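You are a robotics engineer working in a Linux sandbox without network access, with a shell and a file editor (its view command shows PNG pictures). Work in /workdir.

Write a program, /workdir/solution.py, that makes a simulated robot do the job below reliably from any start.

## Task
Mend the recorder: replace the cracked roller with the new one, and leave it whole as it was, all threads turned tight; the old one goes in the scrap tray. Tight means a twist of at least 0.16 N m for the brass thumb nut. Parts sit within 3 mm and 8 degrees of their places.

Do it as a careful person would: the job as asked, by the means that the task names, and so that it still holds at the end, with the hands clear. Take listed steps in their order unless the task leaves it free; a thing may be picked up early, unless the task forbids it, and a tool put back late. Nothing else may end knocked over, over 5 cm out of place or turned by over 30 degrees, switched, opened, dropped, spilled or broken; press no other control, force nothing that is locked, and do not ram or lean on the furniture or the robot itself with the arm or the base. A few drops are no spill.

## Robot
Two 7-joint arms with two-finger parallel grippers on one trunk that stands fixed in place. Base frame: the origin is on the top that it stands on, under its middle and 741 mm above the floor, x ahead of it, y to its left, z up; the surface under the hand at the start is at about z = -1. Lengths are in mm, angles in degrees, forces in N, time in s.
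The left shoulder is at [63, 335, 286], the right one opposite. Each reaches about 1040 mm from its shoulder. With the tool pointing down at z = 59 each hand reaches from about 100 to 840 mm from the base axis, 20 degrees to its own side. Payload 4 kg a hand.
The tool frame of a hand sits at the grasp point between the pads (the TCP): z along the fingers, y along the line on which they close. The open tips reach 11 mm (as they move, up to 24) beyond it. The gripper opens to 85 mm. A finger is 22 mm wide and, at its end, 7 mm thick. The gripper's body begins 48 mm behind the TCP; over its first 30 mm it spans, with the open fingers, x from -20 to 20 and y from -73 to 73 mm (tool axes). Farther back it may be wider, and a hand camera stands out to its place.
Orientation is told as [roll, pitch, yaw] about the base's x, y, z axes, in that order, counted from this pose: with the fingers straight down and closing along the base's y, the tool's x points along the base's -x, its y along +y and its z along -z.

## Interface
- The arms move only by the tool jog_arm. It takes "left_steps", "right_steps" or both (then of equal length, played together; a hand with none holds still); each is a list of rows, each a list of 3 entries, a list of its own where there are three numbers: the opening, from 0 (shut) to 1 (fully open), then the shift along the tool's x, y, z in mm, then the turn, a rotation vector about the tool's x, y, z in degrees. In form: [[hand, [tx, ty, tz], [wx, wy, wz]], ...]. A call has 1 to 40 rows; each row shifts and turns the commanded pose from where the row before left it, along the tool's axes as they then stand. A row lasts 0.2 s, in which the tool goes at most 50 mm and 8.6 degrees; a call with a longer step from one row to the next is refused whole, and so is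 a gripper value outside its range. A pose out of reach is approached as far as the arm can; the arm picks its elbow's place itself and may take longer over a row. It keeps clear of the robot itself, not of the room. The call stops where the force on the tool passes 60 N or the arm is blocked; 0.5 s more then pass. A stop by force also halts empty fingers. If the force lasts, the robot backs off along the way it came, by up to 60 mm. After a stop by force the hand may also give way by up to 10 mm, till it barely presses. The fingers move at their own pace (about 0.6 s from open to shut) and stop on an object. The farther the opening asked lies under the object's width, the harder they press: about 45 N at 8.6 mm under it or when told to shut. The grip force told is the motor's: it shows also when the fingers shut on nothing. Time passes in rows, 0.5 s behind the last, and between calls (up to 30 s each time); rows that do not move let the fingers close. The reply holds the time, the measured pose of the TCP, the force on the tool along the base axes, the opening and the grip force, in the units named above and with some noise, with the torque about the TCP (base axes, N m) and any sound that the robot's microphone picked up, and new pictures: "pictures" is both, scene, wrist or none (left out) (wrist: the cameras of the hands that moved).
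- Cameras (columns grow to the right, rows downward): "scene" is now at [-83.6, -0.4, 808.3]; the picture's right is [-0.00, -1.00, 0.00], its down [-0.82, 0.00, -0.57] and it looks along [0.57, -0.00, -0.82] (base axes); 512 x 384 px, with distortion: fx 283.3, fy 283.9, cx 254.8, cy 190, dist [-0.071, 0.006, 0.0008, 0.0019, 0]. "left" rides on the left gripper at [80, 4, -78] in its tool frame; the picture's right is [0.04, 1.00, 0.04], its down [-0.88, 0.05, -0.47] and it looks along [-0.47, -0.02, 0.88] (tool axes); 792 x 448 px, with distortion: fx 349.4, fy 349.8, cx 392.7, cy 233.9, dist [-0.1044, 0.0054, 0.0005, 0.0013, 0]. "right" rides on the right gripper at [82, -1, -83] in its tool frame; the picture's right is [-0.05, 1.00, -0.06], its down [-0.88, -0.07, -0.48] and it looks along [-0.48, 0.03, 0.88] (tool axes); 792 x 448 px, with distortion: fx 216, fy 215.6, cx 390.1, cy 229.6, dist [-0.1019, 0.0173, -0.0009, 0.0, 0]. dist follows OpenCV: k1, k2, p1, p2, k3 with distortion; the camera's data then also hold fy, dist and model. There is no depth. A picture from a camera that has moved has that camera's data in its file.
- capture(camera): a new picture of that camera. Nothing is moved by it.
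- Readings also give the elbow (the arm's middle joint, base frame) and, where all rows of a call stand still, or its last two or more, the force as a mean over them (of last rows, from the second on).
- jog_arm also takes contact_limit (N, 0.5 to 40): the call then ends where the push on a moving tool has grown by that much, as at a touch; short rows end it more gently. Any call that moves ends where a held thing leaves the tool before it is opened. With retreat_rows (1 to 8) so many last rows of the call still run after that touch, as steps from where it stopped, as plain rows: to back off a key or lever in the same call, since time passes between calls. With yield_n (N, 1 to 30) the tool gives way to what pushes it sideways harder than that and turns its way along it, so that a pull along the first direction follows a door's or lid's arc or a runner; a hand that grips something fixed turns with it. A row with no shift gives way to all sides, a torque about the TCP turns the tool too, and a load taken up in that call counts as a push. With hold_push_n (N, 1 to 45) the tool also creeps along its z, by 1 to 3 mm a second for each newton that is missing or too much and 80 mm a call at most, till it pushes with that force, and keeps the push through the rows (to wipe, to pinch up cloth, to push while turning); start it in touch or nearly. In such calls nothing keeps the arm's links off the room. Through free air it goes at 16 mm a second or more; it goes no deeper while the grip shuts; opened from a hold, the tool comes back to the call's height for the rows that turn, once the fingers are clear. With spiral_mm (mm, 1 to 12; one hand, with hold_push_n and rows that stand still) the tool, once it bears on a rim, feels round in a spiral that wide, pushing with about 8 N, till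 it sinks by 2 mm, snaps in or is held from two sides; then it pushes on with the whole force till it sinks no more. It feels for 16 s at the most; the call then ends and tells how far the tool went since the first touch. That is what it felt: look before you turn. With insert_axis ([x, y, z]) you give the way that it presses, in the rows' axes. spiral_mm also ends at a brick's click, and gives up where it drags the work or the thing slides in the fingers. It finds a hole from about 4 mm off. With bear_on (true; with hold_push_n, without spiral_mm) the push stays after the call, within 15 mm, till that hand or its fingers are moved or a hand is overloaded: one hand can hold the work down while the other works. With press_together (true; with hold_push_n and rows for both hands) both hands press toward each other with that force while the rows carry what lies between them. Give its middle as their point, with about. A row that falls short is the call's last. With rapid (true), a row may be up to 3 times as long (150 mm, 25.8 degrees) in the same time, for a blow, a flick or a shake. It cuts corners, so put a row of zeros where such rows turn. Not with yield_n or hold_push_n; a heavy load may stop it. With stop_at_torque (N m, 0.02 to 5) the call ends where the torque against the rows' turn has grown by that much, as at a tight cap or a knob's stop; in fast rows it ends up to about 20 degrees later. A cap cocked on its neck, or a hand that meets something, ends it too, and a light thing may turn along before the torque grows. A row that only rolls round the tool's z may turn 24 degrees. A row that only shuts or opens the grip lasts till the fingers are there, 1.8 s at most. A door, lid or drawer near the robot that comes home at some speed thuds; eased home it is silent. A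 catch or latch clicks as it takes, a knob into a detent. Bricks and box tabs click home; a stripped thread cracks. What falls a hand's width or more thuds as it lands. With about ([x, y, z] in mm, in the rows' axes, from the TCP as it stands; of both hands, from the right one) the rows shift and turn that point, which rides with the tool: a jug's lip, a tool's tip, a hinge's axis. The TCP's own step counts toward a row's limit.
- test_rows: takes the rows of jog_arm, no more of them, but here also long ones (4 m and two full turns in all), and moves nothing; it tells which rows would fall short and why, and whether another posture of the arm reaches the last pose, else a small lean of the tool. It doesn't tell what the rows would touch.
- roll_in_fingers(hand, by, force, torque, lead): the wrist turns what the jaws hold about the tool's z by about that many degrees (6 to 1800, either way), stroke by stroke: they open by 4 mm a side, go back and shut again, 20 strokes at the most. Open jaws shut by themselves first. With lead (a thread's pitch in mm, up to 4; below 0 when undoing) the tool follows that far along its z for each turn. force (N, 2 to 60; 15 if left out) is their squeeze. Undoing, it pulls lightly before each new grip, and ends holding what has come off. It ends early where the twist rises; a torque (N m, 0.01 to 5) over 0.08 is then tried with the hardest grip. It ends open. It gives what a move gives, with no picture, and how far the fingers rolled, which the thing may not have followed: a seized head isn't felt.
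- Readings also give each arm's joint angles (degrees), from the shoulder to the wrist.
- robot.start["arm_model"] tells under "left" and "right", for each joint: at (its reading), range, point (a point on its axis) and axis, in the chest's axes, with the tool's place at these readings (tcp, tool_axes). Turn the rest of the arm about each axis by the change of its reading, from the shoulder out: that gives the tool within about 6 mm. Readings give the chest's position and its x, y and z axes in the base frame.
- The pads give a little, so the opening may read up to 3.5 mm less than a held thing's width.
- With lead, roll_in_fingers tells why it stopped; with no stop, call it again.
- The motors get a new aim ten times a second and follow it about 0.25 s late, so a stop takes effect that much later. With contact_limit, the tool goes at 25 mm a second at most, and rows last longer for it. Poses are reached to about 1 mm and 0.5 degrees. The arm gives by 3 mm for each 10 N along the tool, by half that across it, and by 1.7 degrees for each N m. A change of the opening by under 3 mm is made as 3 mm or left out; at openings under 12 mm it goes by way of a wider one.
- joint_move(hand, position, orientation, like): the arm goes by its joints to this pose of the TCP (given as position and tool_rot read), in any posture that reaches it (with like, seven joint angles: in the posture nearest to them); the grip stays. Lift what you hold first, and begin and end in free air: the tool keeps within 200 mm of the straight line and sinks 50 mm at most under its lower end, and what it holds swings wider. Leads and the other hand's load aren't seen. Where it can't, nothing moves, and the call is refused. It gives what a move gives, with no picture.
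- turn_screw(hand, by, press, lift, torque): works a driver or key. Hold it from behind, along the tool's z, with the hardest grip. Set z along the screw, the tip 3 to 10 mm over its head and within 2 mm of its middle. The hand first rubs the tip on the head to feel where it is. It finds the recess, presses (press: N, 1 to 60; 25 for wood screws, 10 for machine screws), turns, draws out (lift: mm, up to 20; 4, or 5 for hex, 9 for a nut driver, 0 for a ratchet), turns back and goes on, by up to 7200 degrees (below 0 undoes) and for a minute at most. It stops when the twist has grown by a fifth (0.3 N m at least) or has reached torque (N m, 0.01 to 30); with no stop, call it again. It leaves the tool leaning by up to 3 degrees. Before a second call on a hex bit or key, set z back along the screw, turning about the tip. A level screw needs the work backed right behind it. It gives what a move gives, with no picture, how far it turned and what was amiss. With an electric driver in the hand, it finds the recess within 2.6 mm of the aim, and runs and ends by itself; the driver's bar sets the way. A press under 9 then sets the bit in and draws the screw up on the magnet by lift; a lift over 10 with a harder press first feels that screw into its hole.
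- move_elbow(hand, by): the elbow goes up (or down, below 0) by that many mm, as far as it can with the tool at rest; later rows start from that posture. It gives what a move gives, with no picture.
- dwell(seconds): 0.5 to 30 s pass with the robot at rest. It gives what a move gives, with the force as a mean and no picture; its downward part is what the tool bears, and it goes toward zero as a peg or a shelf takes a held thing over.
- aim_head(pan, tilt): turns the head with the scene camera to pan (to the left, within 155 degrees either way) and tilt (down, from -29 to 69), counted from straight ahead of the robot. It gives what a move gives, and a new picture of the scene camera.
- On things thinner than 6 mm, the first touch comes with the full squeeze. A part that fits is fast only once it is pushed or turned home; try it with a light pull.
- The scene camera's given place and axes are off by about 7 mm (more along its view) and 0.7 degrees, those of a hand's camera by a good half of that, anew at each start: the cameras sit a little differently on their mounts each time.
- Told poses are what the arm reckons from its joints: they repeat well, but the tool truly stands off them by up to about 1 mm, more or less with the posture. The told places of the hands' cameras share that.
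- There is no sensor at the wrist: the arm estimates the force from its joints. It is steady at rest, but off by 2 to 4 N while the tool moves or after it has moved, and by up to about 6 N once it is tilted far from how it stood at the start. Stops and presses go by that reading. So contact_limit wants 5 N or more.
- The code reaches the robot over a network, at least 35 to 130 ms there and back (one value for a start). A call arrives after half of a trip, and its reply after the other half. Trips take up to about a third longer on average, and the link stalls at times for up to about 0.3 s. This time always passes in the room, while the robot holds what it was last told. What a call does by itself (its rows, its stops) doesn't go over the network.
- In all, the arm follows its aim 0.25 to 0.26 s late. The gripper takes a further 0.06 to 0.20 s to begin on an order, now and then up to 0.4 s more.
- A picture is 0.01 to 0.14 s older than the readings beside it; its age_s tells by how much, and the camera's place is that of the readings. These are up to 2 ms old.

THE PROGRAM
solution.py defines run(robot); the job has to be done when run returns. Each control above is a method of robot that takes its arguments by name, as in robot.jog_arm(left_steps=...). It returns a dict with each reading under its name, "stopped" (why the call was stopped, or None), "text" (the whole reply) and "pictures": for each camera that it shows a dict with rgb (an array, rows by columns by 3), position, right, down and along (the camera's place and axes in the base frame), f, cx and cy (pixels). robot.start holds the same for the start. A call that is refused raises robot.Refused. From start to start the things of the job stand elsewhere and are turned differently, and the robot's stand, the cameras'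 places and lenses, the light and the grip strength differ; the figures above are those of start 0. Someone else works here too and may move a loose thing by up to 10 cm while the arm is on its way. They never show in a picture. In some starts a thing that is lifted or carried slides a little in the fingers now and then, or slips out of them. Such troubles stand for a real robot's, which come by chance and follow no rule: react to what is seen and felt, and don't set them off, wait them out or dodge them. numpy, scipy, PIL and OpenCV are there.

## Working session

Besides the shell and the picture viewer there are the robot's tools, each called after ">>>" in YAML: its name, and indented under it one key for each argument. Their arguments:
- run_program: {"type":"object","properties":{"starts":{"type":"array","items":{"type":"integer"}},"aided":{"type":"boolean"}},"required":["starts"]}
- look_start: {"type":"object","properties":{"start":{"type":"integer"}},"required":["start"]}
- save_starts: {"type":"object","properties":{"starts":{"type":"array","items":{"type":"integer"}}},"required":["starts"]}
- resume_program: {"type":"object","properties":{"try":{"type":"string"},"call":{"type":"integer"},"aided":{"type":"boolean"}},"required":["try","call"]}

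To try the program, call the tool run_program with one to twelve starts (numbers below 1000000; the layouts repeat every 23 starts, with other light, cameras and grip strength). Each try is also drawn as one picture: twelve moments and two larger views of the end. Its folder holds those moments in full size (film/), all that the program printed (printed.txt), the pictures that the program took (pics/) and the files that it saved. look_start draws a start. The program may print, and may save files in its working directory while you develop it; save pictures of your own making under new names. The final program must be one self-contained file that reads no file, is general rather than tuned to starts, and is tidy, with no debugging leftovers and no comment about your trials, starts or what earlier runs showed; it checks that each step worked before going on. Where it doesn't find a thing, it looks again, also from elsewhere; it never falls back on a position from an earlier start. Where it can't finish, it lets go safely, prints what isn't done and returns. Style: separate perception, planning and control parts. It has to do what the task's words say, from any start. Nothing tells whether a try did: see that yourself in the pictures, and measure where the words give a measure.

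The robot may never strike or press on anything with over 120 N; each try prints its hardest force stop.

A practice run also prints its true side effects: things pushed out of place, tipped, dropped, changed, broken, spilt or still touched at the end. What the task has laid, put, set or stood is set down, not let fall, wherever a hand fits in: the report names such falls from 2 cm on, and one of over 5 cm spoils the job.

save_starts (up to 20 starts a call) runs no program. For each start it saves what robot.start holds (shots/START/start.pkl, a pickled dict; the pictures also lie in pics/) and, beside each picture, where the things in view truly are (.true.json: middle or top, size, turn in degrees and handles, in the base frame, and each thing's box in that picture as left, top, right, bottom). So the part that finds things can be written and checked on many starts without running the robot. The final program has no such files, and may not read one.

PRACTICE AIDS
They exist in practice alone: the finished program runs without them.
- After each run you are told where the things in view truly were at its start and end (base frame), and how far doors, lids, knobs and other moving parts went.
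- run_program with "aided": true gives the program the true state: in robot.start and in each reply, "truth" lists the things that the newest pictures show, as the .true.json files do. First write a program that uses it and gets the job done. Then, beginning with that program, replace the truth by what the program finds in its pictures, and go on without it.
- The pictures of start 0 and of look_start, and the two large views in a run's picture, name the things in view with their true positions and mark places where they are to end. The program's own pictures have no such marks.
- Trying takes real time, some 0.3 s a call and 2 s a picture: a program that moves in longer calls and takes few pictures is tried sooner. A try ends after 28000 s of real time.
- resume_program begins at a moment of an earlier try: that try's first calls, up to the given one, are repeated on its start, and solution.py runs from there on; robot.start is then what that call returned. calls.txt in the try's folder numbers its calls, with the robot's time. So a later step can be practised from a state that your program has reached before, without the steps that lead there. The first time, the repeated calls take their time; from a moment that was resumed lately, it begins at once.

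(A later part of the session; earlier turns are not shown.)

View /workdir/tmp/m.png

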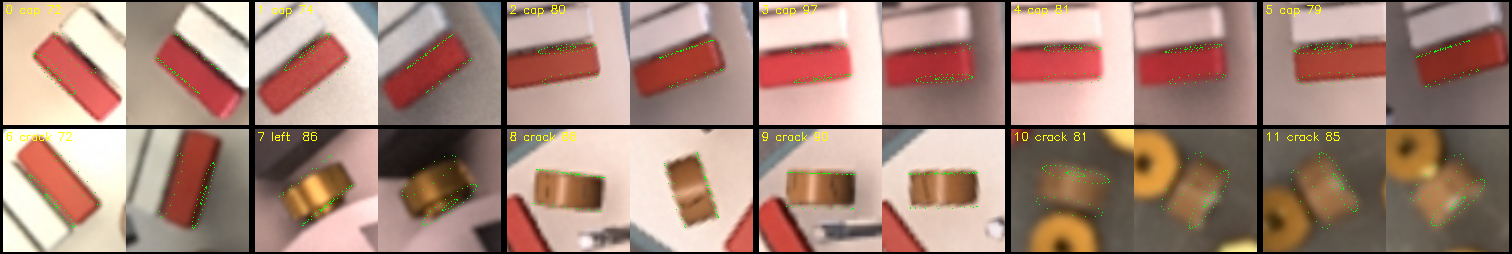

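```bash
cd /workdir && wc -l dev/src/*.py && cat dev/src/a_head.py dev/src/b_perception.py
```

```text
  141 dev/src/a_head.py
  383 dev/src/b_perception.py
  319 dev/src/c_planning.py
  169 dev/src/d_control.py
  579 dev/src/e_job.py
 1591 total
"""Replaces the cracked roller of a reel tape recorder. Lengths are in mm, angles in degrees, forces in N."""

from contextlib import contextmanager, suppress
from functools import partial
from itertools import product
from operator import itemgetter
from typing import NamedTuple

import cv2
import numpy as np
from scipy.ndimage import minimum_filter, uniform_filter, uniform_filter1d
from scipy.optimize import least_squares
from scipy.spatial.transform import Rotation

UP = np.array([0.0, 0.0, 1.0])


def heading(angle):
    """The level unit vector at this angle from the base's x."""
    return np.array([np.cos(np.radians(angle)), np.sin(np.radians(angle)), 0.0])


def bearing(vector):
    return np.degrees(np.arctan2(vector[1], vector[0]))


def wrap(angle):
    return (angle + 180.0) % 360.0 - 180.0


def at_height(point, z):
    return np.array([point[0], point[1], z], float)


def level_distance(a, b):
    return float(np.hypot(a[0] - b[0], a[1] - b[1]))


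def tool_axes(attitude):
    """The tool's axes, as columns, at this [roll, pitch, yaw]."""
    return Rotation.from_euler("xyz", attitude, degrees=True).as_matrix() @ np.diag([-1.0, 1.0, -1.0])


class Frame:
    """A frame on a thing: u along its yaw, v a quarter turn clockwise from that, w up. A tilt leans w toward u."""

    def __init__(self, origin, yaw=90.0, scale=1.0, tilt=0.0):
        self.origin, self.yaw, self.scale, self.tilt = np.array(origin, float), float(yaw), float(scale), float(tilt)
        cos, sin, _ = heading(tilt)
        self.axes = np.array([cos * heading(yaw) - sin * UP, heading(yaw - 90), sin * heading(yaw) + cos * UP])

    @classmethod
    def along(cls, origin, axis, scale):
        """The frame whose w runs along this axis."""
        return cls(origin, bearing(axis), scale, bearing([axis[2], np.hypot(*axis[:2])]))

    def moved_to(self, origin):
        return Frame(origin, self.yaw, self.scale, self.tilt)

    def to_base(self, local):
        return self.origin + self.scale * np.asarray(local, float) @ self.axes

    def to_local(self, point):
        return (np.asarray(point, float) - self.origin) @ self.axes.T / self.scale

    def at(self, u, v, w=0.0):
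        return self.to_base([u, v, w])


class Grid:
    """A raster over a frame's plane; columns run along u and rows along v."""

    def __init__(self, frame, half_u, half_v, step):
        self.frame, self.step = frame, step
        self.half = np.round(np.array([half_u, half_v]) / step).astype(int)
        self.u, self.v = np.meshgrid(*(step * np.arange(-n, n + 1.0) for n in self.half))

    def points(self):
        return self.frame.to_base(np.dstack([self.u, self.v, np.zeros_like(self.u)]))

    def point(self, pixel):
        return self.frame.at(*((np.asarray(pixel, float) - self.half) * self.step))

    def pixels(self, points):
        return self.frame.to_local(points)[..., :2] / self.step + self.half


class Part(NamedTuple):
    """A part of the recorder. Measures are in mm at scale 1, places in the recorder's frame."""
    name: str
    radius: float
    height: float
    seat: tuple  # its middle when it is fitted
    post: float  # the top of the spindle or stud that it goes on
    colour: tuple = None
    hub_colour: tuple = None
    glare: tuple = None  # its colour where it mirrors the lamp
    stretch: float = 0.0  # by how much each end lies beyond the radius

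    def half_height(self, tilt):
        cos, sin, _ = abs(heading(tilt))
        return cos * self.height / 2 + sin * self.radius

    @property
    def lift(self):
        """How far it has to rise from its seat to be well clear of its post."""
        return self.post - self.seat[2] + self.height / 2 + 5


# The recorder's frame lies in the middle of the cover's top: u toward the keys, v away from the reels.
BRASS, RED, WHITE = (150, 108, 32), (165, 42, 38), (200, 192, 183)
LEFT_NUT = Part("left nut", 10.9, 12.0, (52.4, 0.0, 6.2), 9.3, BRASS, BRASS, (255, 250, 170))
RIGHT_NUT = LEFT_NUT._replace(name="right nut", seat=(-52.4, 0.0, 6.2))
COVER = Part("cover", 22.5, 39.4, (0.0, 0.0, -19.7), 9.3, stretch=47.0)
CAP = Part("cap", 9.3, 10.1, (17.2, 1.8, -10.9), -10.4, RED, RED)
SPACER = Part("spacer", 7.3, 7.5, (17.2, 1.8, -19.8), -10.4, WHITE, WHITE)
OLD_ROLLER = Part("cracked roller", 11.2, 11.2, (17.2, 1.8, -29.1), -10.4, (140, 92, 62), (88, 72, 48))
NEW_ROLLER = OLD_ROLLER._replace(name="new roller", colour=(43, 38, 38), hub_colour=(160, 120, 62))
NUTS = (LEFT_NUT, RIGHT_NUT)
HUB_RADIUS, BORE_RADIUS = 5.7, 3.0
THREAD_PITCH, THREAD_LENGTH = 0.75, 5.0
TIGHT = 0.16  # N m

USUAL_SCALE = 1.025
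TABLE_W, MAT_W, DECK_W = -120.5, -109.7, -39.4
BODY_V, LEAFLET_V = -56.0, -160.0
STRIPE_END, STRIPE_PITCH = 35.75, 7.5
STRIPE_CORNERS = np.array([[a * STRIPE_END, b * 1.5 * STRIPE_PITCH, 0] for a in (-1, 1) for b in (-1, 1)])
DECK_MARKS = np.array([[-111.0, 15.0, -37.0], [111.0, 15.0, -32.0]])  # the meter and the keys
TRAY_HALF, TRAY_HEIGHT, TRAY_FLOOR = (49.0, 40.0), 22.0, 4.0
BLOCK_HALF, BLOCK_HEIGHT, PIN_HEIGHT = (22.5, 22.5), 6.0, 14.0
TRAY_COLOUR, WOOD_COLOUR = (185, 135, 42), (195, 140, 88)

FULL_OPENING, FINGER_HALF = 85.0, 11.0
LIGHT, FIRM, HARD = 3.5, 5.0, 12.0  # grips, as how far the opening lies under the width of the thing
STROKE = 280.0  # how far the wrist turns a nut in one hold
PITCH_RANGE = (-25.0, 55.0)  # within which the hand stays clear of the ground
CIRCLE = np.array([heading(angle) for angle in np.arange(0, 360, 11.25)])



# ======================================================================================================================
# Perception
# ======================================================================================================================

class View:
    """A picture with the place and the lens of its camera."""

    def __init__(self, picture, tool=np.eye(3), bias=0.0):
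        self.rgb = np.asarray(picture["rgb"], np.float32)
        self.tool = tool
        self.told_position = np.array(picture["position"], float) - bias
        self.told_axes = Rotation.from_matrix([picture["right"], picture["down"], picture["along"]]).as_matrix()
        self.focal = np.array([picture["f"], picture.get("fy", picture["f"])], float)
        self.centre = np.array([picture["cx"], picture["cy"]], float)
        self.dist = np.array(picture.get("dist", np.zeros(5)), float)
        self.mount(np.zeros(6))

    def mount(self, error):
        """Corrects the camera's told pose by a shift and a turn in the tool's axes."""
        self.position = self.told_position + self.tool @ error[:3]
        self.axes = self.told_axes @ Rotation.from_rotvec(self.tool @ error[3:], degrees=True).as_matrix().T
        return self

    def project(self, points):
        """The pixels of base points; those outside the lens's field land far off the picture."""
        seen = (np.asarray(points, float) - self.position) @ self.axes.T
        depth = np.maximum(seen[..., 2], 1.0)
        x, y = seen[..., 0] / depth, seen[..., 1] / depth
        k1, k2, p1, p2, k3 = self.dist
        r = x * x + y * y
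        gain = 1 + r * (k1 + r * (k2 + r * k3))
        bent = np.stack([x * gain + 2 * p1 * x * y + p2 * (r + 2 * x * x),
                         y * gain + p1 * (r + 2 * y * y) + 2 * p2 * x * y], -1)
        in_field = (r < 9) & (1 + r * (3 * k1 + r * (5 * k2 + r * 7 * k3)) > 0.1)
        return np.where(in_field[..., None], bent * self.focal + self.centre, -1000.0)

    def sees(self, points):
        pixels = self.project(points)
        return np.all((pixels >= 1) & (pixels <= np.array(self.rgb.shape[1::-1]) - 2), -1)

    def sample(self, points, image=None):
        """The picture's values at a two-dimensional array of base points."""
        pixels = self.project(points).astype(np.float32)
        return cv2.remap(self.rgb if image is None else image, pixels, None, cv2.INTER_LINEAR,
                         borderMode=cv2.BORDER_REPLICATE)


def tones(rgb):
    """Brightness, redness and yellowness as logarithms, so that the light's strength and cast only add to them."""
    r, g, b = np.moveaxis(np.log(np.asarray(rgb, np.float32) + 8.0), -1, 0)
    return np.stack([(r + 2 * g + b) / 4, 2 * (r - g), 2 * (g - b)], -1)


def tints(seen):
    """The redness and yellowness of tones as shares of their brightness, which a dark channel does not blow up."""
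    red, blue = np.exp(seen[..., 1:2] / 2), np.exp(-seen[..., 2:] / 2)
    return 6 * np.concatenate([red - 1, 1 - blue], -1) / (red + 1 + blue)


def deviation(seen, usual):
    """How far seen tones lie from a somewhat weaker or stronger copy of the usual ones."""
    gain = np.clip(seen @ usual / (usual @ usual + 1e-6), 0.55, 1.7)
    return np.linalg.norm(seen - gain[..., None] * usual, axis=-1)


def resembles(seen, *colours):
    """Whether seen tones can be one of these colours, under another light and with another saturation."""
    return np.any([(abs(seen[..., 0] - usual[0]) < 1.0) & (deviation(tints(seen), tints(usual)) < 0.7)
                   for usual in map(tones, {*colours} - {None})], axis=0)


def matches(view, area, sketch, half, yaws, scale, least):
    """The frames within an area (a Grid) at which a sketch of this half size fits the picture, best first."""
    reach = scale * np.hypot(*half)
    patch = Grid(area.frame, reach, reach, area.step)
    points = Grid(area.frame, *((area.half + patch.half) * area.step), area.step).points()
    plan = tones(view.sample(points))
    plan[~view.sees(points)] = np.median(plan, (0, 1))
    layers = []
    for yaw in yaws:
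        u, v, _ = np.moveaxis(Frame(area.frame.origin, yaw, scale).to_local(patch.points()), -1, 0)
        inside = ((abs(u) < half[0]) & (abs(v) < half[1])).astype(np.float32)
        model = cv2.GaussianBlur(tones(sketch(u, v)), (0, 0), 0.8)
        model = (model - model[inside > 0].mean(0)) * inside[..., None]
        sums = [cv2.matchTemplate(layer, inside, cv2.TM_CCORR) for layer in cv2.split(plan)]
        spread = cv2.matchTemplate((plan ** 2).sum(-1), inside, cv2.TM_CCORR) - sum(s * s for s in sums) / inside.sum()
        energy = (model ** 2).sum()
        layers.append(cv2.matchTemplate(plan, model, cv2.TM_CCORR) / np.sqrt(np.maximum(spread, 0.3 * energy) * energy))
    scores, turns = np.max(layers, 0), np.argmax(layers, 0)
    for _ in range(12):
        _, score, _, pixel = cv2.minMaxLoc(scores)
        if score < least:
            return
        DEBUG['score'] = score  #DEV
        yield Frame(area.point(pixel), yaws[turns[pixel[::-1]]], scale)
        cv2.circle(scores, pixel, int(min(half) / area.step), -1, -1)


def canvas(u, colour):
    return np.full(u.shape + (3,), colour, np.float32)


def sketch_recorder(u, v):
    sketch = canvas(u, (100, 100, 105))
    sketch[(abs(u) < 132) & (abs(v) < 100)] = (190, 185, 180)
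    for middle, colour in ((70, (160, 160, 160)), (-70, (160, 140, 130))):
        reel = np.hypot(u - middle, v + 43)
        sketch[reel < 50], sketch[reel < 20], sketch[reel < 7] = colour, 200, 70
    for left, right, colour in ((-128, -84, (215, 190, 135)), (78, 90, (160, 55, 45)), (115, 127, 60)):
        sketch[(u > left) & (u < right) & (abs(v - 69) < 15)] = colour
    sketch[(abs(u) < 66) & (abs(v - 55) < 27)] = 50
    sketch[(abs(u) < 35) & (abs(v - 55) < 12)] = 80
    return sketch


def stripes(u, v, blur):
    """How much of each point the cover's four stripes take up, when seen with this blur."""
    def band(x, half):
        return (np.tanh((x + half) / blur) - np.tanh((x - half) / blur)) / 2
    return band(u, STRIPE_END) * sum(band(v - k * STRIPE_PITCH, 1.1) for k in (-1.5, -0.5, 0.5, 1.5))


def sketch_cover(u, v):
    return canvas(u, 55) + 100 * stripes(u, v, 0.8)[..., None]


def find_recorder(view, area):
    """The recorder's rough frame within an area at about its deck's height, or None."""
    for body in matches(view, area, sketch_recorder, (150, 115), range(0, 360, 4), USUAL_SCALE, 0.5):
        return Frame(body.at(0, -BODY_V, 30), body.yaw, body.scale)


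def find_stripes(view, guess, radius, turn):
    """The corners of the cover's striped field, within a radius and a turn of a guess of its frame, or None."""
    yaws = guess.yaw + np.arange(-turn, turn + 1, 3)
    area = Grid(Frame(guess.origin), radius, radius, 1)
    rough = next(matches(view, area, sketch_cover, (41, 19), yaws, guess.scale, 0.45), None)
    if rough is None:
        return None
    field = Grid(rough, STRIPE_END + 4, 17, 0.5)
    light = view.sample(field.points()).min(-1).ravel()
    u, v = field.u.ravel(), field.v.ravel()

    def warp(p):
        return np.eye(2) + p[2:6].reshape(2, 2) / 30

    def misfit(p):
        pattern = stripes(*warp(p) @ [u - p[0], v - p[1]], p[6])
        terms = np.column_stack([pattern, pattern * u, pattern * u * u, pattern * v, np.ones_like(u), u, v])
        return terms @ np.linalg.lstsq(terms, light, rcond=None)[0] - light

    fit = least_squares(misfit, [0, 0, 0, 0, 0, 0, 1.5], max_nfev=40)
    DEBUG['var'] = fit.fun.var() / light.var()  #DEV
    if fit.fun.var() > 0.25 * light.var() or not view.sees(field.points()).all():
        return None
    corners = np.linalg.solve(warp(fit.x), STRIPE_CORNERS[:, :2].T).T + fit.x[:2]
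    return rough.to_base(np.c_[corners, np.zeros(4)])


def find_cover(views, guess, radius, turn):
    """The frame of the cover's top, within a radius and a turn of a guess, or None."""
    found = [find_stripes(view, guess, radius, turn) for view in views]
    if any(corners is None for corners in found):
        return None

    def frame(p):
        return Frame(p[:3], p[3], guess.scale, p[4])

    def offsets(p):
        return np.ravel([view.project(frame(p).to_base(STRIPE_CORNERS)) - view.project(corners)
                         for view, corners in zip(views, found)])

    fit = least_squares(offsets, np.r_[found[0].mean(0), guess.yaw, 0])
    return frame(fit.x) if abs(fit.fun).max() < 4 else None


def calibrate(views, guess, doubt):
    """A hand camera's mounting error, the cover's frame and the number of views that agree on them.

    doubt tells by how much the guess of the frame may be off in x, y, z, yaw and scale."""
    prior = best = np.r_[np.zeros(6), guess.origin, guess.yaw, guess.scale]
    spread = np.r_[4, 4, 6, 0.5, 0.5, 0.5, doubt]

    def offsets(p):
        corners = Frame(p[6:9], *p[9:]).to_base(STRIPE_CORNERS)
        return np.reshape([view.mount(p[:6]).project(corners) - pixels for view, pixels in sightings], (-1, 8))

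    for radius in (20, 5):
        found = [find_stripes(view.mount(best[:6]), Frame(best[6:9], *best[9:]), radius, 3) for view in views]
        sightings = [(view, view.project(corners)) for view, corners in zip(views, found) if corners is not None]
        best = least_squares(lambda p: np.r_[offsets(p).ravel(), 0.3 * (p - prior) / spread], best,
                             loss="soft_l1" if radius > 5 else "cauchy", f_scale=0.6).x
    DEBUG['off'] = abs(offsets(best)).max(1)  #DEV
    return best[:6], Frame(best[6:9], *best[9:]), int(np.sum(abs(offsets(best)).max(1) < 2))


def follow_recorder(view, guess, first_view, first_frame):
    """The recorder's frame, from where the meter and the keys now are against an earlier view of them, or None."""
    def find(mark):
        def sketch(u, v):
            return first_view.sample(first_frame.to_base(np.dstack([u, v, 0 * u]) + mark))
        area = Grid(Frame(guess.to_base(mark), guess.yaw), 18, 18, 0.25)
        return next(matches(view, area, sketch, (20, 20), [guess.yaw], guess.scale, 0.75), None)

    (meter, keys), expected = map(find, DECK_MARKS), guess.to_base(DECK_MARKS)
    if meter and keys and abs(level_distance(meter.origin, keys.origin) - level_distance(*expected)) < 2:
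        middle = Frame((meter.origin + keys.origin) / 2, bearing(keys.origin - meter.origin), guess.scale)
        return Frame(middle.to_base(-DECK_MARKS.mean(0)), middle.yaw, middle.scale)
    unmoved = [mark and level_distance(mark.origin, point) < 1.5 for mark, point in zip((meter, keys), expected)]
    return guess if any(unmoved) else None  # a fallen part may hide one of the two


class Patch:
    """The piece of a picture around a round part, explained as body, hub, bore, shading, shadow and ground."""

    def __init__(self, view, part, place, slack=0.0):
        sight = view.position - place.origin
        self.part, self.screen = part, Frame.along(place.origin, sight, place.scale)
        self.range = np.linalg.norm(sight) / place.scale
        pixel = self.range / view.focal[0]
        size = np.hypot(part.radius, part.height / 2) + 1.5 + 2 * pixel + 2 * slack
        grid = Grid(self.screen, size, size, max(0.7 * pixel, 0.6))
        near = np.hypot(grid.u, grid.v) < size
        seen = tones(view.sample(grid.points()))
        if slack:
            seen = cv2.GaussianBlur(seen, (0, 0), 0.8 * slack / grid.step)
            near[::2], near[:, ::2] = False, False
        self.tones, self.spots = seen[near], np.column_stack([grid.u[near], grid.v[near]])
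        self.extents = CIRCLE[:, :2] @ self.spots.T
        self.sectors = np.maximum(1 - abs(wrap(bearing(self.spots.T)[:, None] - np.arange(0, 360, 20))) / 20, 0)
        self.blur = np.hypot(0.1 + 1.2 * pixel, slack)
        self.whole = view.sees(grid.points()[near]).all()

    def outside(self, place, radius, *levels):
        """How far each spot lies outside the part's circles of this radius and what is between them."""
        rims = self.screen.to_local(place.to_base(np.vstack([radius * CIRCLE + level * UP for level in levels])))
        outline = (CIRCLE[:, :2] @ (rims[:, :2] / (1 - rims[:, 2:] / self.range)).T).max(1, keepdims=True)
        return (self.extents - outline).max(0)[:, None]

    def facing(self, place):
        return place.axes[2] @ self.screen.axes[2]

    def margins(self, place):
        """How far each spot lies outside the part's bore, its hub, its nearer face and its whole outline."""
        front = np.copysign(self.part.height / 2, self.facing(place))
        circles = [self.outside(place, radius, front) for radius in (BORE_RADIUS, HUB_RADIUS, self.part.radius)]
        return np.array([*circles, self.outside(place, self.part.radius, front, -0.8 * front)])

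    def explain(self, place):
        """The tones of body, hub and bore with the part at this place, and what that leaves unexplained."""
        margins = self.margins(place)
        bore, hub, face, body = (1 - np.tanh(margins / self.blur)) / 2
        side, shadow = body - face, (1 - body) * np.exp(-np.maximum(margins[3], 0) / 3)
        terms = np.hstack([body - hub, hub - bore, bore, (1 - body) * self.sectors,
                           shadow, side, side * self.spots, face * self.spots])
        contrast = self.tones - self.tones.mean(0)
        stiffness = np.full((3, terms.shape[1]), 0.1)
        stiffness[1:, -6:] = 1e9  # shadow and shading change the brightness alone
        fitted = np.transpose([np.linalg.solve(terms.T @ terms + np.diag(row), terms.T @ channel)
                               for row, channel in zip(stiffness, contrast.T)])
        return fitted[:3] + self.tones.mean(0), (terms @ fitted - contrast).ravel() / np.linalg.norm(contrast)

    def edge(self, place):
        """How clearly the part's colour ends nearly all round its outline, against the patch's own contrast."""
        depth = self.margins(place)[3] / (0.6 + self.blur)
        bands = [self.sectors * np.exp(-((depth - side) / 0.6) ** 2) + 1e-9 for side in (-1, 1)]
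        inner, outer = [(band / band.sum(0)).T @ self.tones for band in bands]
        if not (self.whole and resembles(np.median(inner, 0), self.part.colour, self.part.glare)):
            return 0.0
        return np.percentile(np.linalg.norm(inner - outer, axis=1), 20) / (np.linalg.norm(self.tones.std(0)) + 0.05)

    def shows_bore(self, place):
        _, hub, bore = self.explain(place)[0]
        return bore[0] < hub[0] - 0.25 and abs(self.facing(place)) > 0.2

    def shows_part(self, place):
        (body, hub, _), rest = self.explain(place)
        usual, facing = tones(self.part.hub_colour) - tones(self.part.colour), abs(self.facing(place))
        hub_fits = (hub - body)[0] > 0.6 * usual[0] - 0.4 and deviation(hub - body, usual) < 1.3 + np.linalg.norm(usual)
        least_edge = 0.3 if facing > 0.5 and self.shows_bore(place) else 1.2
        DEBUG.setdefault('part', []).append(np.r_[self.edge(place), rest @ rest, hub_fits, _[0] - hub[0], self.facing(place)])  #DEV
        return (hub_fits or facing < 0.6) and rest @ rest < 0.35 and self.edge(place) > least_edge


def fit_part(patches, place, freedom=5, steps=20):
    """Improves a guess of a round part's frame in so many of x, y, z and its two tilts. Gives the misfit too."""
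    def moved(change):
        change = np.r_[change, np.zeros(5 - freedom)]
        return Frame.along(place.origin + change[:3], np.r_[change[3:], 10] @ place.axes, place.scale)

    def misfit(change):
        return np.concatenate([patch.explain(moved(change))[1] for patch in patches])

    fit = least_squares(misfit, np.zeros(freedom), bounds=(-8, 8), x_scale=3, xtol=1e-3, max_nfev=steps)
    return 2 * fit.cost / len(patches), moved(fit.x)


def measure_part(views, part, guess):
    """The frame of a round part that lies, any way up, within a few mm of a guess, or None."""
    def refine(place, freedom):
        return fit_part([Patch(view, part, place) for view in views], place, freedom)

    coarse = [Patch(view, part, guess, slack=1.2) for view in views]
    _, rough = fit_part(coarse, guess, 3, 10)
    starts = [Frame.along(rough.origin, axis, guess.scale) for axis in (*CIRCLE[:16:4], *(CIRCLE[::8] + UP))]
    upright_misfit, upright = min(refine(guess, 3), refine(rough, 3), key=itemgetter(0))
    misfit, place = refine(min((fit_part(coarse, start, steps=6) for start in starts), key=itemgetter(0))[1], 5)
    if abs(place.axes[2, 2]) > 0.93 or misfit > 0.9 * upright_misfit - 0.015:
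        place = upright
    patches = [Patch(view, part, place) for view in views]
    DEBUG['part'] = []; DEBUG['place'] = place; [patch.shows_part(place) for patch in patches]; DEBUG['parts'] = np.array(DEBUG['part'])  #DEV
    if min(patch.edge(place) for patch in patches) < 0.15 or not any(patch.shows_part(place) for patch in patches):
        return None
    sense = place.axes[2, 2]
    if part is CAP:  # it alone has a top and an underside
        patch = max(patches, key=lambda each: (each.shows_bore(place), abs(each.facing(place))))
        sense = patch.facing(place) * (-1 if patch.shows_bore(place) else 1)
    return Frame.along(place.origin, np.copysign(1, sense) * place.axes[2], place.scale)


def likeness(view, part, grid):
    """How much every other point of a grid stands out in the size and the colours of a part, and has its bore."""
    def ring(image, radius, every=2):
        offsets = np.round(radius * CIRCLE[::4, :2] / grid.step).astype(int)
        return np.array([np.roll(image, offset, (0, 1))[::every, ::every] for offset in offsets])

    plan = tones(view.sample(grid.points()))
    alike = ring(resembles(plan, part.colour, part.hub_colour, part.glare), 0.65 * part.radius)
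    contrasts = np.linalg.norm(ring(plan, 0.65 * part.radius)[:, None] - ring(plan, 1.6 * part.radius), axis=-1)
    outstanding = np.tanh(2 * np.sort(contrasts, axis=1)[:, 1])
    bore = ring(plan[..., 0], (BORE_RADIUS + HUB_RADIUS) / 2, 1).min(0) - plan[..., 0]
    bored = np.tanh(3 * np.maximum(cv2.dilate(bore, None)[::2, ::2], 0))
    return np.mean(alike * (outstanding + bored), axis=0) * view.sees(grid.points()[::2, ::2])


def find_parts(views, part, levels, possible):
    """The frames of what may be a round part, the likeliest first.

    levels are Grids at the heights that its top may have; possible tells where its middle can be."""
    middles = np.array([grid.points()[::2, ::2] for grid in levels]) - part.height / 2 * UP
    scores = np.min([[likeness(view, part, grid) for grid in levels] for view in views], axis=0) * possible(middles)
    DEBUG['tried'] = []  #DEV
    for _ in range(8):
        peak = np.unravel_index(scores.argmax(), scores.shape)
        if scores[peak] < 0.2:
            break
        place = measure_part(views, part, Frame(middles[peak], scale=levels[0].frame.scale))
        DEBUG['tried'].append((scores[peak], middles[peak], DEBUG['place'], DEBUG['parts'], bool(place)))  #DEV
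        if place and possible(place.origin):
            yield place
        scores[np.linalg.norm((middles - middles[peak]) * [1, 1, 0.3], axis=-1) < part.radius] = 0


def find_oblong(views, around, radius, half, colour):
    """The frame of a plain oblong thing within a radius of a frame's origin and at its height, or None."""
    def outlined(view, grid):
        plan, size = tones(view.sample(grid.points())), np.round(np.array(half[::-1]) / grid.step).astype(int)
        slopes, pairs = np.linalg.norm(np.gradient(plan, axis=(0, 1)), axis=-1), []
        for axis in (0, 1):
            edges = np.tanh(5 * uniform_filter1d(np.maximum(slopes[axis] - 2 * slopes[1 - axis], 0), 3, axis))
            lines = uniform_filter1d(edges, 2 * size[1 - axis] - 5, 1 - axis)
            pairs.append(np.max([np.minimum(np.roll(lines, gap, axis), np.roll(lines, -gap, axis))
                                 for gap in size[axis] + np.arange(-2, 3)], axis=0))
        seen = minimum_filter(view.sees(grid.points()), 2 * size + 3, mode="constant")
        return np.min(pairs, axis=0) * resembles(uniform_filter(plan, (*size, 1)), colour) * seen

    best, found = 0.55, None
    for yaw in range(0, 180, 4):
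        grid = Grid(Frame(around.origin, yaw, around.scale), *np.add(half, radius), 2)
        _, score, _, pixel = cv2.minMaxLoc(np.min([outlined(view, grid) for view in views], axis=0))
        if score > best:
            best, found = score, grid.frame.moved_to(grid.point(pixel))
    DEBUG['score'] = best  #DEV
    return found


def find_mat(view, grid, sure):
    """Which points of a grid look like most of those that are sure to lie on the mat."""
    plan = tones(cv2.medianBlur(view.sample(grid.points()), 3))
    off = plan - np.median(plan[sure], axis=0)
    return (abs(off[..., 0]) < 0.7) & (np.linalg.norm(off[..., 1:], axis=-1) < 0.3) & view.sees(grid.points())
```

```bash
cd /workdir && cat dev/src/c_planning.py dev/src/d_control.py
```

```text
# ======================================================================================================================
# Planning
# ======================================================================================================================

class Pose(NamedTuple):
    position: np.ndarray
    attitude: tuple

    @classmethod
    def bringing(cls, offset, point, attitude):
        """The pose that brings what lies at this offset in the tool's frame to a point."""
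        return cls(point - tool_axes(attitude) @ offset, attitude)

    def raised(self, by):
        return Pose(self.position + by * UP, self.attitude)


class Load(NamedTuple):
    """A part in the fingers."""
    part: Part
    width: float
    offset: np.ndarray  # of its middle, in the tool's frame
    lean: float  # of its axis against the fingers, about the line on which they close


def lean_in_hand(part, place, attitude):
    """A part's lean against the fingers, counted the way round that is easiest to set right."""
    axis, period = place.axes[2], 360 if part in (CAP, COVER) else 180
    least = -np.mean(PITCH_RANGE) - period / 2
    return (bearing([axis[2], axis @ heading(attitude[2])]) - attitude[1] - least) % period + least


def release_pitch(part, lean):
    """The hand's pitch for setting a held part upright; a small one settles on its face from a slight tilt."""
    slight = 0 if part is COVER else np.clip(lean, -22, 22)
    return float(np.clip(slight - lean, *PITCH_RANGE))


def tip_length(opening):
    """How far the fingertips reach beyond the TCP."""
    return np.interp(opening, [0, 14, 22, 32, 45, 60, 85], [24.0, 24.4, 24.1, 23.3, 21.9, 18.9, 11.1])


def hand_outline(opening):
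    """Points on the fingers, the gripper's body, the wrist and the camera, in the tool's frame."""
    inner = opening / 2
    sections = [(FINGER_HALF, inner + thickness, back) for thickness, back in ((0, 0), (7, 0), (14, 8), (16, 32))]
    sections += [(20, inner + 32, 50), (20, 72, 80), (38, 45, 110), (55, 55, 220)]
    corners = np.linspace(sections[:-1], sections[1:], 4).reshape(-1, 1, 3)
    flanks = (corners * list(product(np.linspace(-1, 1, 7), (-1, 1), [-1]))).reshape(-1, 3)
    return np.vstack([flanks, list(product((60, 85, 110), (-25, 0, 25), [-88]))]) + tip_length(opening) * UP


class Arm:
    """What one arm can reach, and where it has to go to see something."""

    def __init__(self, model, chest, camera, least_slope):
        shoulder, elbow, wrist = np.array(model["point"], float)[1::2]
        self.shoulder = shoulder + chest
        self.sign = np.sign(shoulder[1])
        self.upper_arm, self.forearm = np.linalg.norm(elbow - shoulder), np.linalg.norm(wrist - elbow)
        self.hand_length = np.linalg.norm(model["tcp"] - wrist)
        self.camera = camera
        self.least_slope = least_slope  # of what the camera sees ahead of itself, with the fingers straight down

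    def to_wrist(self, position, attitude):
        return position - self.hand_length * tool_axes(attitude)[:, 2] - self.shoulder

    def spare_reach(self, position, attitude=(0, 0, 0)):
        return self.upper_arm + self.forearm - 15 - np.linalg.norm(self.to_wrist(position, attitude))

    def wrist_angles(self, pose):
        """The angles of the last two joints, with the elbow up."""
        line = self.to_wrist(*pose)
        length = np.linalg.norm(line)
        cos = np.clip((self.forearm ** 2 + length ** 2 - self.upper_arm ** 2) / (2 * self.forearm * length), -1, 1)
        x, y, z = Frame.along(np.zeros(3), line, 1).at(np.sqrt(1 - cos ** 2), 0, cos) @ tool_axes(pose.attitude)
        return bearing([z, np.hypot(x, y)]), bearing([x, y])

    def reaches(self, pose):
        bend, roll = self.wrist_angles(pose)
        return (self.spare_reach(*pose) > 0 and np.linalg.norm(self.to_wrist(*pose)) > 0.75 * self.forearm
                and 12 < bend < 110 and abs(roll) < 155 and abs(self.twist(pose.position, pose.attitude[2])) < 140)

    def easy_yaw(self, position):
        """The yaw at which the last joint stands in the middle of its range."""
        return bearing(position - self.shoulder) + 180

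    def twist(self, position, yaw):
        return wrap(yaw - self.easy_yaw(position))

    def posture(self, position, yaw, elbow_out=False):
        """Rough joint angles for a pose, with the elbow up or swung outward."""
        turn, twist = -self.sign * bearing(position - self.shoulder), -self.sign * self.twist(position, yaw)
        if elbow_out:
            return [float(turn - 55), 50, -75, 95, 20, 60, float(twist)]
        return [float(turn), 30, 0, 75, 0, 75, float(twist)]

    def eye(self, pose):
        return pose.position + tool_axes(pose.attitude) @ self.camera

    def viewpoint(self, target, yaw, height, ahead=0.25, aside=0.0, radius=50.0):
        """The pose in which the camera, from this height, sees the target at these slopes ahead of and beside it."""
        ahead = max(ahead, self.least_slope + radius / height)
        eye = target + height * (UP - ahead * heading(yaw) - aside * heading(yaw + 90))
        return Pose.bringing(self.camera, eye, (0, 0, yaw))

    def overview(self, target, distance):
        """A pose in which the camera is aimed at the target, as steeply as the arm's reach allows, or None."""
        yaw = self.easy_yaw(target)
        poses = [Pose.bringing(self.camera, Frame(target, yaw, tilt=slant).at(0, 0, distance), (0, 25 + slant, yaw))
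                 for slant in range(-5, 50, 5)]
        return next((pose for pose in poses if self.reaches(pose)), None)


class Solid(NamedTuple):
    """An upright block with rounded corners; its frame lies in the middle of its top."""
    frame: Frame
    half: tuple
    rounding: float

    def gaps(self, points):
        local = self.frame.to_local(points)
        level = np.linalg.norm(np.maximum(abs(local[..., :2]) - self.half, 0), axis=-1) - self.rounding
        return np.maximum(level, local[..., 2])


class Bench:
    """What is known about where things are."""

    RECORDER = [((0, BODY_V, DECK_W), (138, 105), 3),  # case
                ((70, -98, -23), (0, 0), 60), ((-70, -98, -23), (0, 0), 60),  # reels
                ((102, 15, -29), (25, 15), 1),  # keys
                ((-25, -8, -24), (12, 5), 2), ((16, -14, -22), (0, 0), 2),  # heads and capstan
                *(((*part.seat[:2], part.post), (0, 0), BORE_RADIUS) for part in (*NUTS, CAP))]
    TRAY = [*(((side * TRAY_HALF[0], 0, TRAY_HEIGHT), (0, TRAY_HALF[1]), 3) for side in (-1, 1)),
            *(((0, side * TRAY_HALF[1], TRAY_HEIGHT), (TRAY_HALF[0], 0), 3) for side in (-1, 1))]
    BLOCK = [((0, 0, BLOCK_HEIGHT), BLOCK_HALF, 1), ((0, 0, PIN_HEIGHT), (0, 0), 2)]

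    def __init__(self, recorder):
        self.recorder = recorder
        self.fitted = dict.fromkeys([*NUTS, COVER, CAP, SPACER, OLD_ROLLER], 0.0)  # how far each is above its seat
        self.loose = {}
        self.tray = self.block = None
        self.missed_grasps = []
        self.mat = Grid(Frame(recorder.at(0, -30, MAT_W), recorder.yaw), 360, 125, 4)
        self.bare = np.zeros(self.mat.u.shape, bool)

    scale = property(lambda self: self.recorder.scale)
    mat_z = property(lambda self: self.level(MAT_W))
    safe_z = property(lambda self: self.level(62))

    def level(self, w):
        return self.recorder.at(0, 0, w)[2]

    def seat(self, part, rise=0.0):
        return self.recorder.moved_to(self.recorder.to_base(part.seat) + rise * UP)

    def place(self, part):
        return self.seat(part, self.fitted[part]) if part in self.fitted else self.loose[part]

    def forget(self, part):
        self.fitted.pop(part, None)
        self.loose.pop(part, None)

    def note_fitted(self, part, rise):
        self.forget(part)
        self.fitted[part] = rise

    def note_loose(self, part, place):
        self.forget(part)
        self.loose[part] = place

    def standing_z(self, part):
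        return self.mat_z + self.scale * part.height / 2

    def mat_around(self, point, radius):
        return np.linalg.norm((self.mat.points() - point)[..., :2], axis=-1) < radius

    def stands_on_mat(self, part):
        """Whether a part is at the height of one that stands on the mat; with more doubt where it could lean on something."""
        place = self.place(part)
        ground = self.bare[self.mat_around(place.origin, part.radius)]
        slack = 3.5 if ground.size and ground.all() else 1.3
        return abs(place.tilt) < 65 and -3.5 < place.origin[2] - self.standing_z(part) < slack

    def solids(self, but=None):
        things = [(self.recorder, self.RECORDER)]
        things += [(frame.moved_to(at_height(frame.origin, self.mat_z)), shapes)
                   for frame, shapes in ((self.tray, self.TRAY), (self.block, self.BLOCK)) if frame]
        solids = [Solid(frame.moved_to(frame.to_base(top)), *shape) for frame, shapes in things for top, *shape in shapes]
        for part in {*self.fitted, *self.loose} - {but}:
            place = self.place(part)
            top = Frame(place.origin + part.half_height(place.tilt) * UP, place.yaw, self.scale)
            solids.append(Solid(top, (part.stretch, 0), part.radius))
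        return solids

    def gaps(self, points, but=None):
        return np.min([solid.gaps(points) for solid in self.solids(but)], 0)

    def rooms(self, poses, opening, but=None):
        """For each pose, the least gap between the hand and the things around it."""
        outline = hand_outline(opening)
        return self.gaps(np.array([pose.position + outline @ tool_axes(pose.attitude).T for pose in poses]), but).min(1)

    def in_sight(self, eye, points, but=None):
        return np.all(self.gaps(points + np.multiply.outer(np.arange(0.04, 0.6, 0.04), eye - points), but) > 0, 0)

    def may_lie_at(self, part, points):
        """Whether a round part can have its middle at these points: on something that bears it, and in no other's place."""
        bulky = [solid for solid in self.solids(part) if solid.rounding > BORE_RADIUS or min(solid.half) > 0]
        gaps = np.min([solid.gaps(points) for solid in bulky], 0)
        borne = (gaps < part.radius + 8) | (points[..., 2] < self.mat_z + part.radius + 12)
        apart = np.all([np.linalg.norm((points - self.place(other).origin) * [1, 1, 0.4], axis=-1) > 8
                        for other in {*self.fitted, *self.loose} - {part}], axis=0)
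        return (gaps > -3) & borne & apart & (self.recorder.to_local(points)[..., 1] > LEAFLET_V)

    def can_work(self, arm, point):
        return arm.spare_reach(at_height(point, self.safe_z)) > 0

    def can_travel(self, arm, pose):
        return arm.reaches(pose) and arm.reaches(pose.raised(max(self.safe_z - pose.position[2], 0)))

    def opening(self, part):
        return 2 * part.radius * self.scale + (18 if part is COVER else 10)


def grasp_offset(part, tilt=0.0, pitch=0.0, aside=0.0):
    """Where in the tool's frame a part is held, so that the fingers' lowest corner stays clear of its ground."""
    cos, sin, _ = heading(pitch)
    bite = (min(3.5, part.half_height(tilt) - 2.2) - aside * sin - FINGER_HALF * abs(sin)) / cos
    return np.array([aside, 0, tip_length(2 * part.radius) - bite])


def seat_attitude(bench, part):
    """The hand's attitude at a part's seat; at the spindle the fingers pass between the capstan and a stud."""
    return 0, 0, bench.recorder.yaw + (0 if part is COVER else 120)


def seat_grasp(bench, part):
    """The pose and the opening for taking a part that is on its post."""
    return Pose.bringing(grasp_offset(part), bench.place(part).origin, seat_attitude(bench, part)), bench.opening(part)


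def plan_grasp(bench, arm, part, place):
    """The pose and the opening for taking a loose part that best join room for the hand with a good hold, or None."""
    missed = np.array([yaw for position, (*_, yaw) in bench.missed_grasps if level_distance(position, place.origin) < 15])
    if part is COVER:
        attitudes = [(0, float(np.clip(place.tilt, *PITCH_RANGE)), place.yaw)]
    else:
        attitudes = [(0, pitch, yaw) for pitch in (0, 12, -12, -25) for yaw in place.yaw + np.arange(0, 360, 12)
                     if abs(place.axes[2] @ heading(yaw + 90)) < 0.3]
    poses, flaws = [], []
    for attitude, aside, lift in product(attitudes, (0, 5, -5), (0, 2, 4)):
        offset, lean = grasp_offset(part, place.tilt, attitude[1], aside) + lift * UP, lean_in_hand(part, place, attitude)
        pose = Pose.bringing(offset, place.origin, attitude)
        overlap = tip_length(2 * part.radius) + part.height / 2 * abs(place.axes[2, 2]) - offset[2]
        if overlap > 1.5 and bench.can_travel(arm, pose):
            poses.append(pose)
            flaws.append(0.8 * offset[2] + 0.7 * abs(aside) + 0.15 * abs(attitude[1])
                         + abs(arm.twist(place.origin, attitude[2])) / 200
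                         + 5 * abs(place.axes[2] @ heading(attitude[2] + 90))
                         + 0.5 * max(abs(lean + release_pitch(part, lean)) - 45, 0)
                         + 8 * np.sum(abs(wrap(2 * (attitude[2] - missed))) < 30))
    for opening in (bench.opening(part), 2 * part.radius * bench.scale + 4) if poses else ():
        rooms = bench.rooms(poses, opening, part)
        if rooms.max() > 0.5:
            return poses[np.argmax(np.where(rooms > 0.5, np.minimum(rooms, 5) - flaws, -np.inf))], opening
    return None


def plan_close_views(bench, arm, part, place):
    """Pairs of poses from which to measure a loose part: first from above, then from its sides, out of the glare."""
    grasp = plan_grasp(bench, arm, part, place)
    first_yaw = grasp[0].attitude[2] if grasp else arm.easy_yaw(place.origin)
    rim = place.origin + part.radius * CIRCLE[::4] + part.half_height(place.tilt) * UP
    from_above, from_sides = [(0.1, 0), (0.57 + part.stretch / 400, 0)], [(0.2, -0.6), (0.2, 0.6)]
    for slopes, yaw in ((from_above, first_yaw), (from_sides, first_yaw + 90), (from_sides, first_yaw)):
        options = []
        for height, turn in product((145, 180, 215, 250), range(-180, 180, 20)):
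            poses = [arm.viewpoint(rim.mean(0), yaw + turn, height, *slope, max(part.stretch, part.radius + 12))
                     for slope in slopes]
            if all(bench.can_travel(arm, pose) for pose in poses) and bench.rooms(poses, bench.opening(part)).min() > 10:
                seen = np.mean([bench.in_sight(arm.eye(pose), rim, part) for pose in poses])
                options.append((height / 40 + (abs(turn) + abs(wrap(2 * turn))) / 180 - 20 * seen, poses))
        if options:
            yield min(options, key=lambda option: option[0])[1]


def plan_release(bench, arm, load, ground):
    """The pose in which the load stands on a point of the ground, with most room for the hand, or None."""
    part, pitch = load.part, release_pitch(load.part, load.lean)
    middle = ground + bench.scale * part.half_height(load.lean + pitch) * UP
    outward = sorted(range(-90 if pitch < 10 else 15, 106, 15), key=abs)  # a slanted hand leans out to its own side
    yaws = [bench.recorder.yaw] if part is COVER else arm.easy_yaw(ground) - arm.sign * np.array(outward)
    poses = [Pose.bringing(load.offset, middle, (0, pitch, yaw)) for yaw in yaws]
    rooms = np.minimum(bench.rooms(poses, bench.opening(part)), 12) * [bench.can_travel(arm, pose) for pose in poses]
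    return poses[rooms.argmax()] if rooms.max() > 6 else None


def plan_parking(bench, arm, load, next_arm):
    """A free point on the mat, within reach of the arm that is to take the load next, and the release; or None."""
    part = load.part
    size = 2 * np.array([part.radius + 12, part.radius + 12 + part.stretch / 3]) / bench.mat.step
    points = bench.mat.points()[cv2.erode(bench.bare.astype(np.uint8), np.ones(size.astype(int)), borderValue=0) > 0]
    ends = [points + share * part.stretch * heading(bench.recorder.yaw) for share in np.linspace(-1, 1, 5)]
    gaps = bench.gaps(np.array(ends)).min(0) - part.radius
    u, v, _ = bench.recorder.to_local(points).T
    if part is COVER:
        flaws = np.hypot(u - 235 * arm.sign, v - 35)
    else:  # small parts keep out of the cover's place
        flaws = np.hypot(u - 200 * arm.sign, v + 55) + 2 * np.maximum(v + 45, 0) + 10 * np.maximum(26 - gaps, 0)
    for index in np.argsort(flaws):
        if gaps[index] > 10 and bench.can_work(next_arm, points[index]):
            if pose := plan_release(bench, arm, load, points[index]):
                return points[index], pose
    return None


# ======================================================================================================================
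# Control
# ======================================================================================================================

class Trouble(Exception):
    """Something that could not be done."""


class Setback(Trouble):
    """A trouble after which the step is worth another try."""


class Slip(Setback):
    def __init__(self, position):
        super().__init__("it slipped out of the fingers")
        self.position = position


class Hand:
    """Moves and senses with one arm."""

    def __init__(self, robot, side, readings):
        self.robot, self.side, self.readings = robot, side, readings
        self.opening = min(self.width, FULL_OPENING)
        self.mount, self.bias, self.tare = np.zeros(6), np.zeros(3), np.zeros(3)
        self.load = None
        self.sounds = ""  # heard since the load was taken
        view, slopes = self.look(), np.arange(-0.3, 0.5, 0.01)
        seen = view.sees(view.position + 100 * (self.axes[:, 2] - np.outer(slopes, self.axes[:, 0])))
        self.arm = Arm(robot.start["arm_model"][side], np.array(readings["chest position"], float),
                       self.axes.T @ (view.position - self.position), slopes[seen.argmax()])
        self.rest = Pose(np.array([430.0, 450.0 * self.arm.sign, 380.0]), (0, 0, 180))

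    def reading(self, name):
        return np.array(self.readings[f"{self.side}_{name}"], float)

    position = property(lambda self: self.reading("position") - self.bias)
    attitude = property(lambda self: self.reading("tool_rot"))
    axes = property(lambda self: tool_axes(self.attitude))
    force = property(lambda self: self.reading("wrist_force") - self.tare)
    width = property(lambda self: float(self.reading("grip_width")))
    z = property(lambda self: self.position[2])

    def note(self, reply):
        self.readings.update(reply)
        self.sounds += "".join(line for line in reply["text"].splitlines() if "heard:" in line)
        if self.load and self.width < self.load.width - 3:
            self.load = None
            raise Slip(self.position)
        return reply

    def look(self):
        picture = self.robot.capture(camera=self.side)["pictures"][self.side]
        return View(picture, self.axes, self.bias).mount(self.mount)

    def row(self, shift=(0, 0, 0), turn=(0, 0, 0)):
        return [float(self.opening / FULL_OPENING), [float(x) for x in shift], [float(x) for x in turn]]

    def jog(self, rows, **options):
        for first in range(0, len(rows), 40):
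            reply = self.note(self.robot.jog_arm(**{f"{self.side}_steps": rows[first:first + 40]}, **options))
            if reply["stopped"]:
                break
        return reply

    def turn_to(self, position, attitude):
        """The change of attitude toward a pose, the way round that keeps the last joint in its range."""
        turn = np.subtract(attitude, self.attitude)
        turn[2] = (self.arm.twist(position, attitude[2]) + self.arm.easy_yaw(position)
                   - self.arm.twist(self.position, self.attitude[2]) - self.arm.easy_yaw(self.position))
        return turn

    def move(self, position, attitude, step=40.0):
        """Goes straight through free air to a pose."""
        start, turn, shift = self.attitude, self.turn_to(position, attitude), position - self.position
        count = int(max(np.linalg.norm(shift) / step, np.linalg.norm(turn) / 8)) + 1
        axes = [tool_axes(start + turn * k / count) for k in range(count + 1)]
        rows = [self.row(a.T @ shift / count, Rotation.from_matrix(a.T @ b).as_rotvec(degrees=True))
                for a, b in zip(axes, axes[1:])]
        reply = self.jog(rows + [self.row()])
        if np.linalg.norm(self.position - position) > 10:
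            raise Setback(f"the {self.side} hand fell short of its goal ({reply['stopped'] or 'out of reach'})")

    def settle(self, position, attitude):
        """Goes to a nearby pose as exactly as the arm can: its aim moves in steps of 1 mm and half a degree."""
        for _ in range(3):
            shift, turn = position - self.position, wrap(attitude - self.attitude)
            if max(abs(shift)) < 0.6 and max(abs(turn)) < 0.45:
                break
            self.move(self.position + np.round(shift), self.attitude + np.round(2 * turn) / 2)

    def repose(self, position, attitude, elbow_out=False):
        """Goes to a pose by the joints, which also sets the elbow."""
        self.note(self.robot.joint_move(hand=self.side, position=[float(x) for x in position],
                                        orientation=[float(x) for x in wrap(np.array(attitude))],
                                        like=self.arm.posture(position, attitude[2], elbow_out)))

    def set_elbow(self, z):
        self.note(self.robot.move_elbow(hand=self.side, by=float(z - self.reading("elbow")[2])))

    def withdraw(self):
        if np.linalg.norm(self.position - self.rest.position) > 20:
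            self.rise_to(min(self.rest.position[2], self.z + 140))
            self.repose(*self.rest)

    def shift(self, vector, step=40.0, **options):
        count = int(np.linalg.norm(vector) / step) + 1
        return self.jog([self.row(self.axes.T @ vector / count)] * count, **options)

    def roll(self, angle, step=23.5, **options):
        """Turns about the tool's z; a positive angle does a thread up."""
        count = int(abs(angle) / step) + 1
        return self.jog([self.row(turn=(0, 0, angle / count))] * count, **options)

    def rise_to(self, z):
        if z > self.z + 1:
            self.shift((z - self.z) * UP)

    def feel_to(self, z, step=1.5):
        """Goes up or down to z or till it meets something; tells whether it did. A touch has to be felt twice."""
        stop = np.inf
        while self.shift((z - self.z) * UP, step, contact_limit=6)["stopped"]:
            if abs(self.z - stop) < 0.5:
                return True
            stop, step = self.z, min(step, 1.5)
        return abs(self.z - z) > 3

    def grip(self, opening):
        self.opening = float(np.clip(opening, 0, FULL_OPENING))
        self.jog([self.row()] * 2)

    def seize(self, part, place, squeeze=FIRM):
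        """Shuts on a part at this place; tells whether it is there."""
        width = 2 * part.radius * place.scale
        self.load, self.sounds = None, ""
        self.grip(width - squeeze)
        if abs(self.width - width) < 2.5:
            offset = self.axes.T @ (place.origin - self.position) * [1, 0, 1]
            self.load = Load(part, self.width, offset, lean_in_hand(part, place, self.attitude))
        return self.load is not None

    def zero_force(self):
        self.jog([self.row()] * 3)
        self.tare = self.reading("wrist_force")

    def bear(self, force):
        """Presses down on something with this force, or pulls on it below 0, till it gives way or makes a sound.

        Side forces are kept off it. Gives the shift that takes the force off again."""
        inward, start, strain = heading(bearing(self.arm.shoulder - self.position)), self.z, np.zeros(3)
        sounds = self.sounds
        for _ in range(24):
            if self.force[2] / force > 1 or abs(self.z - start) > 5 or self.sounds != sounds:
                break
            step = 0.25 * at_height(self.force, 0) - 2.5 * np.sign(force) * (UP - 0.25 * inward)
            strain += step
            self.shift(step, 2.5)
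        return -strain

    def torques(self, count):
        """Turns on in so many steps of two degrees and gives the torque about the vertical after each."""
        torques = []
        for _ in range(count):
            self.roll(2)
            torques.append(self.reading("torque")[2])
        DEV.p('torques', np.array(torques))  #DEV
        return np.array(torques)
```

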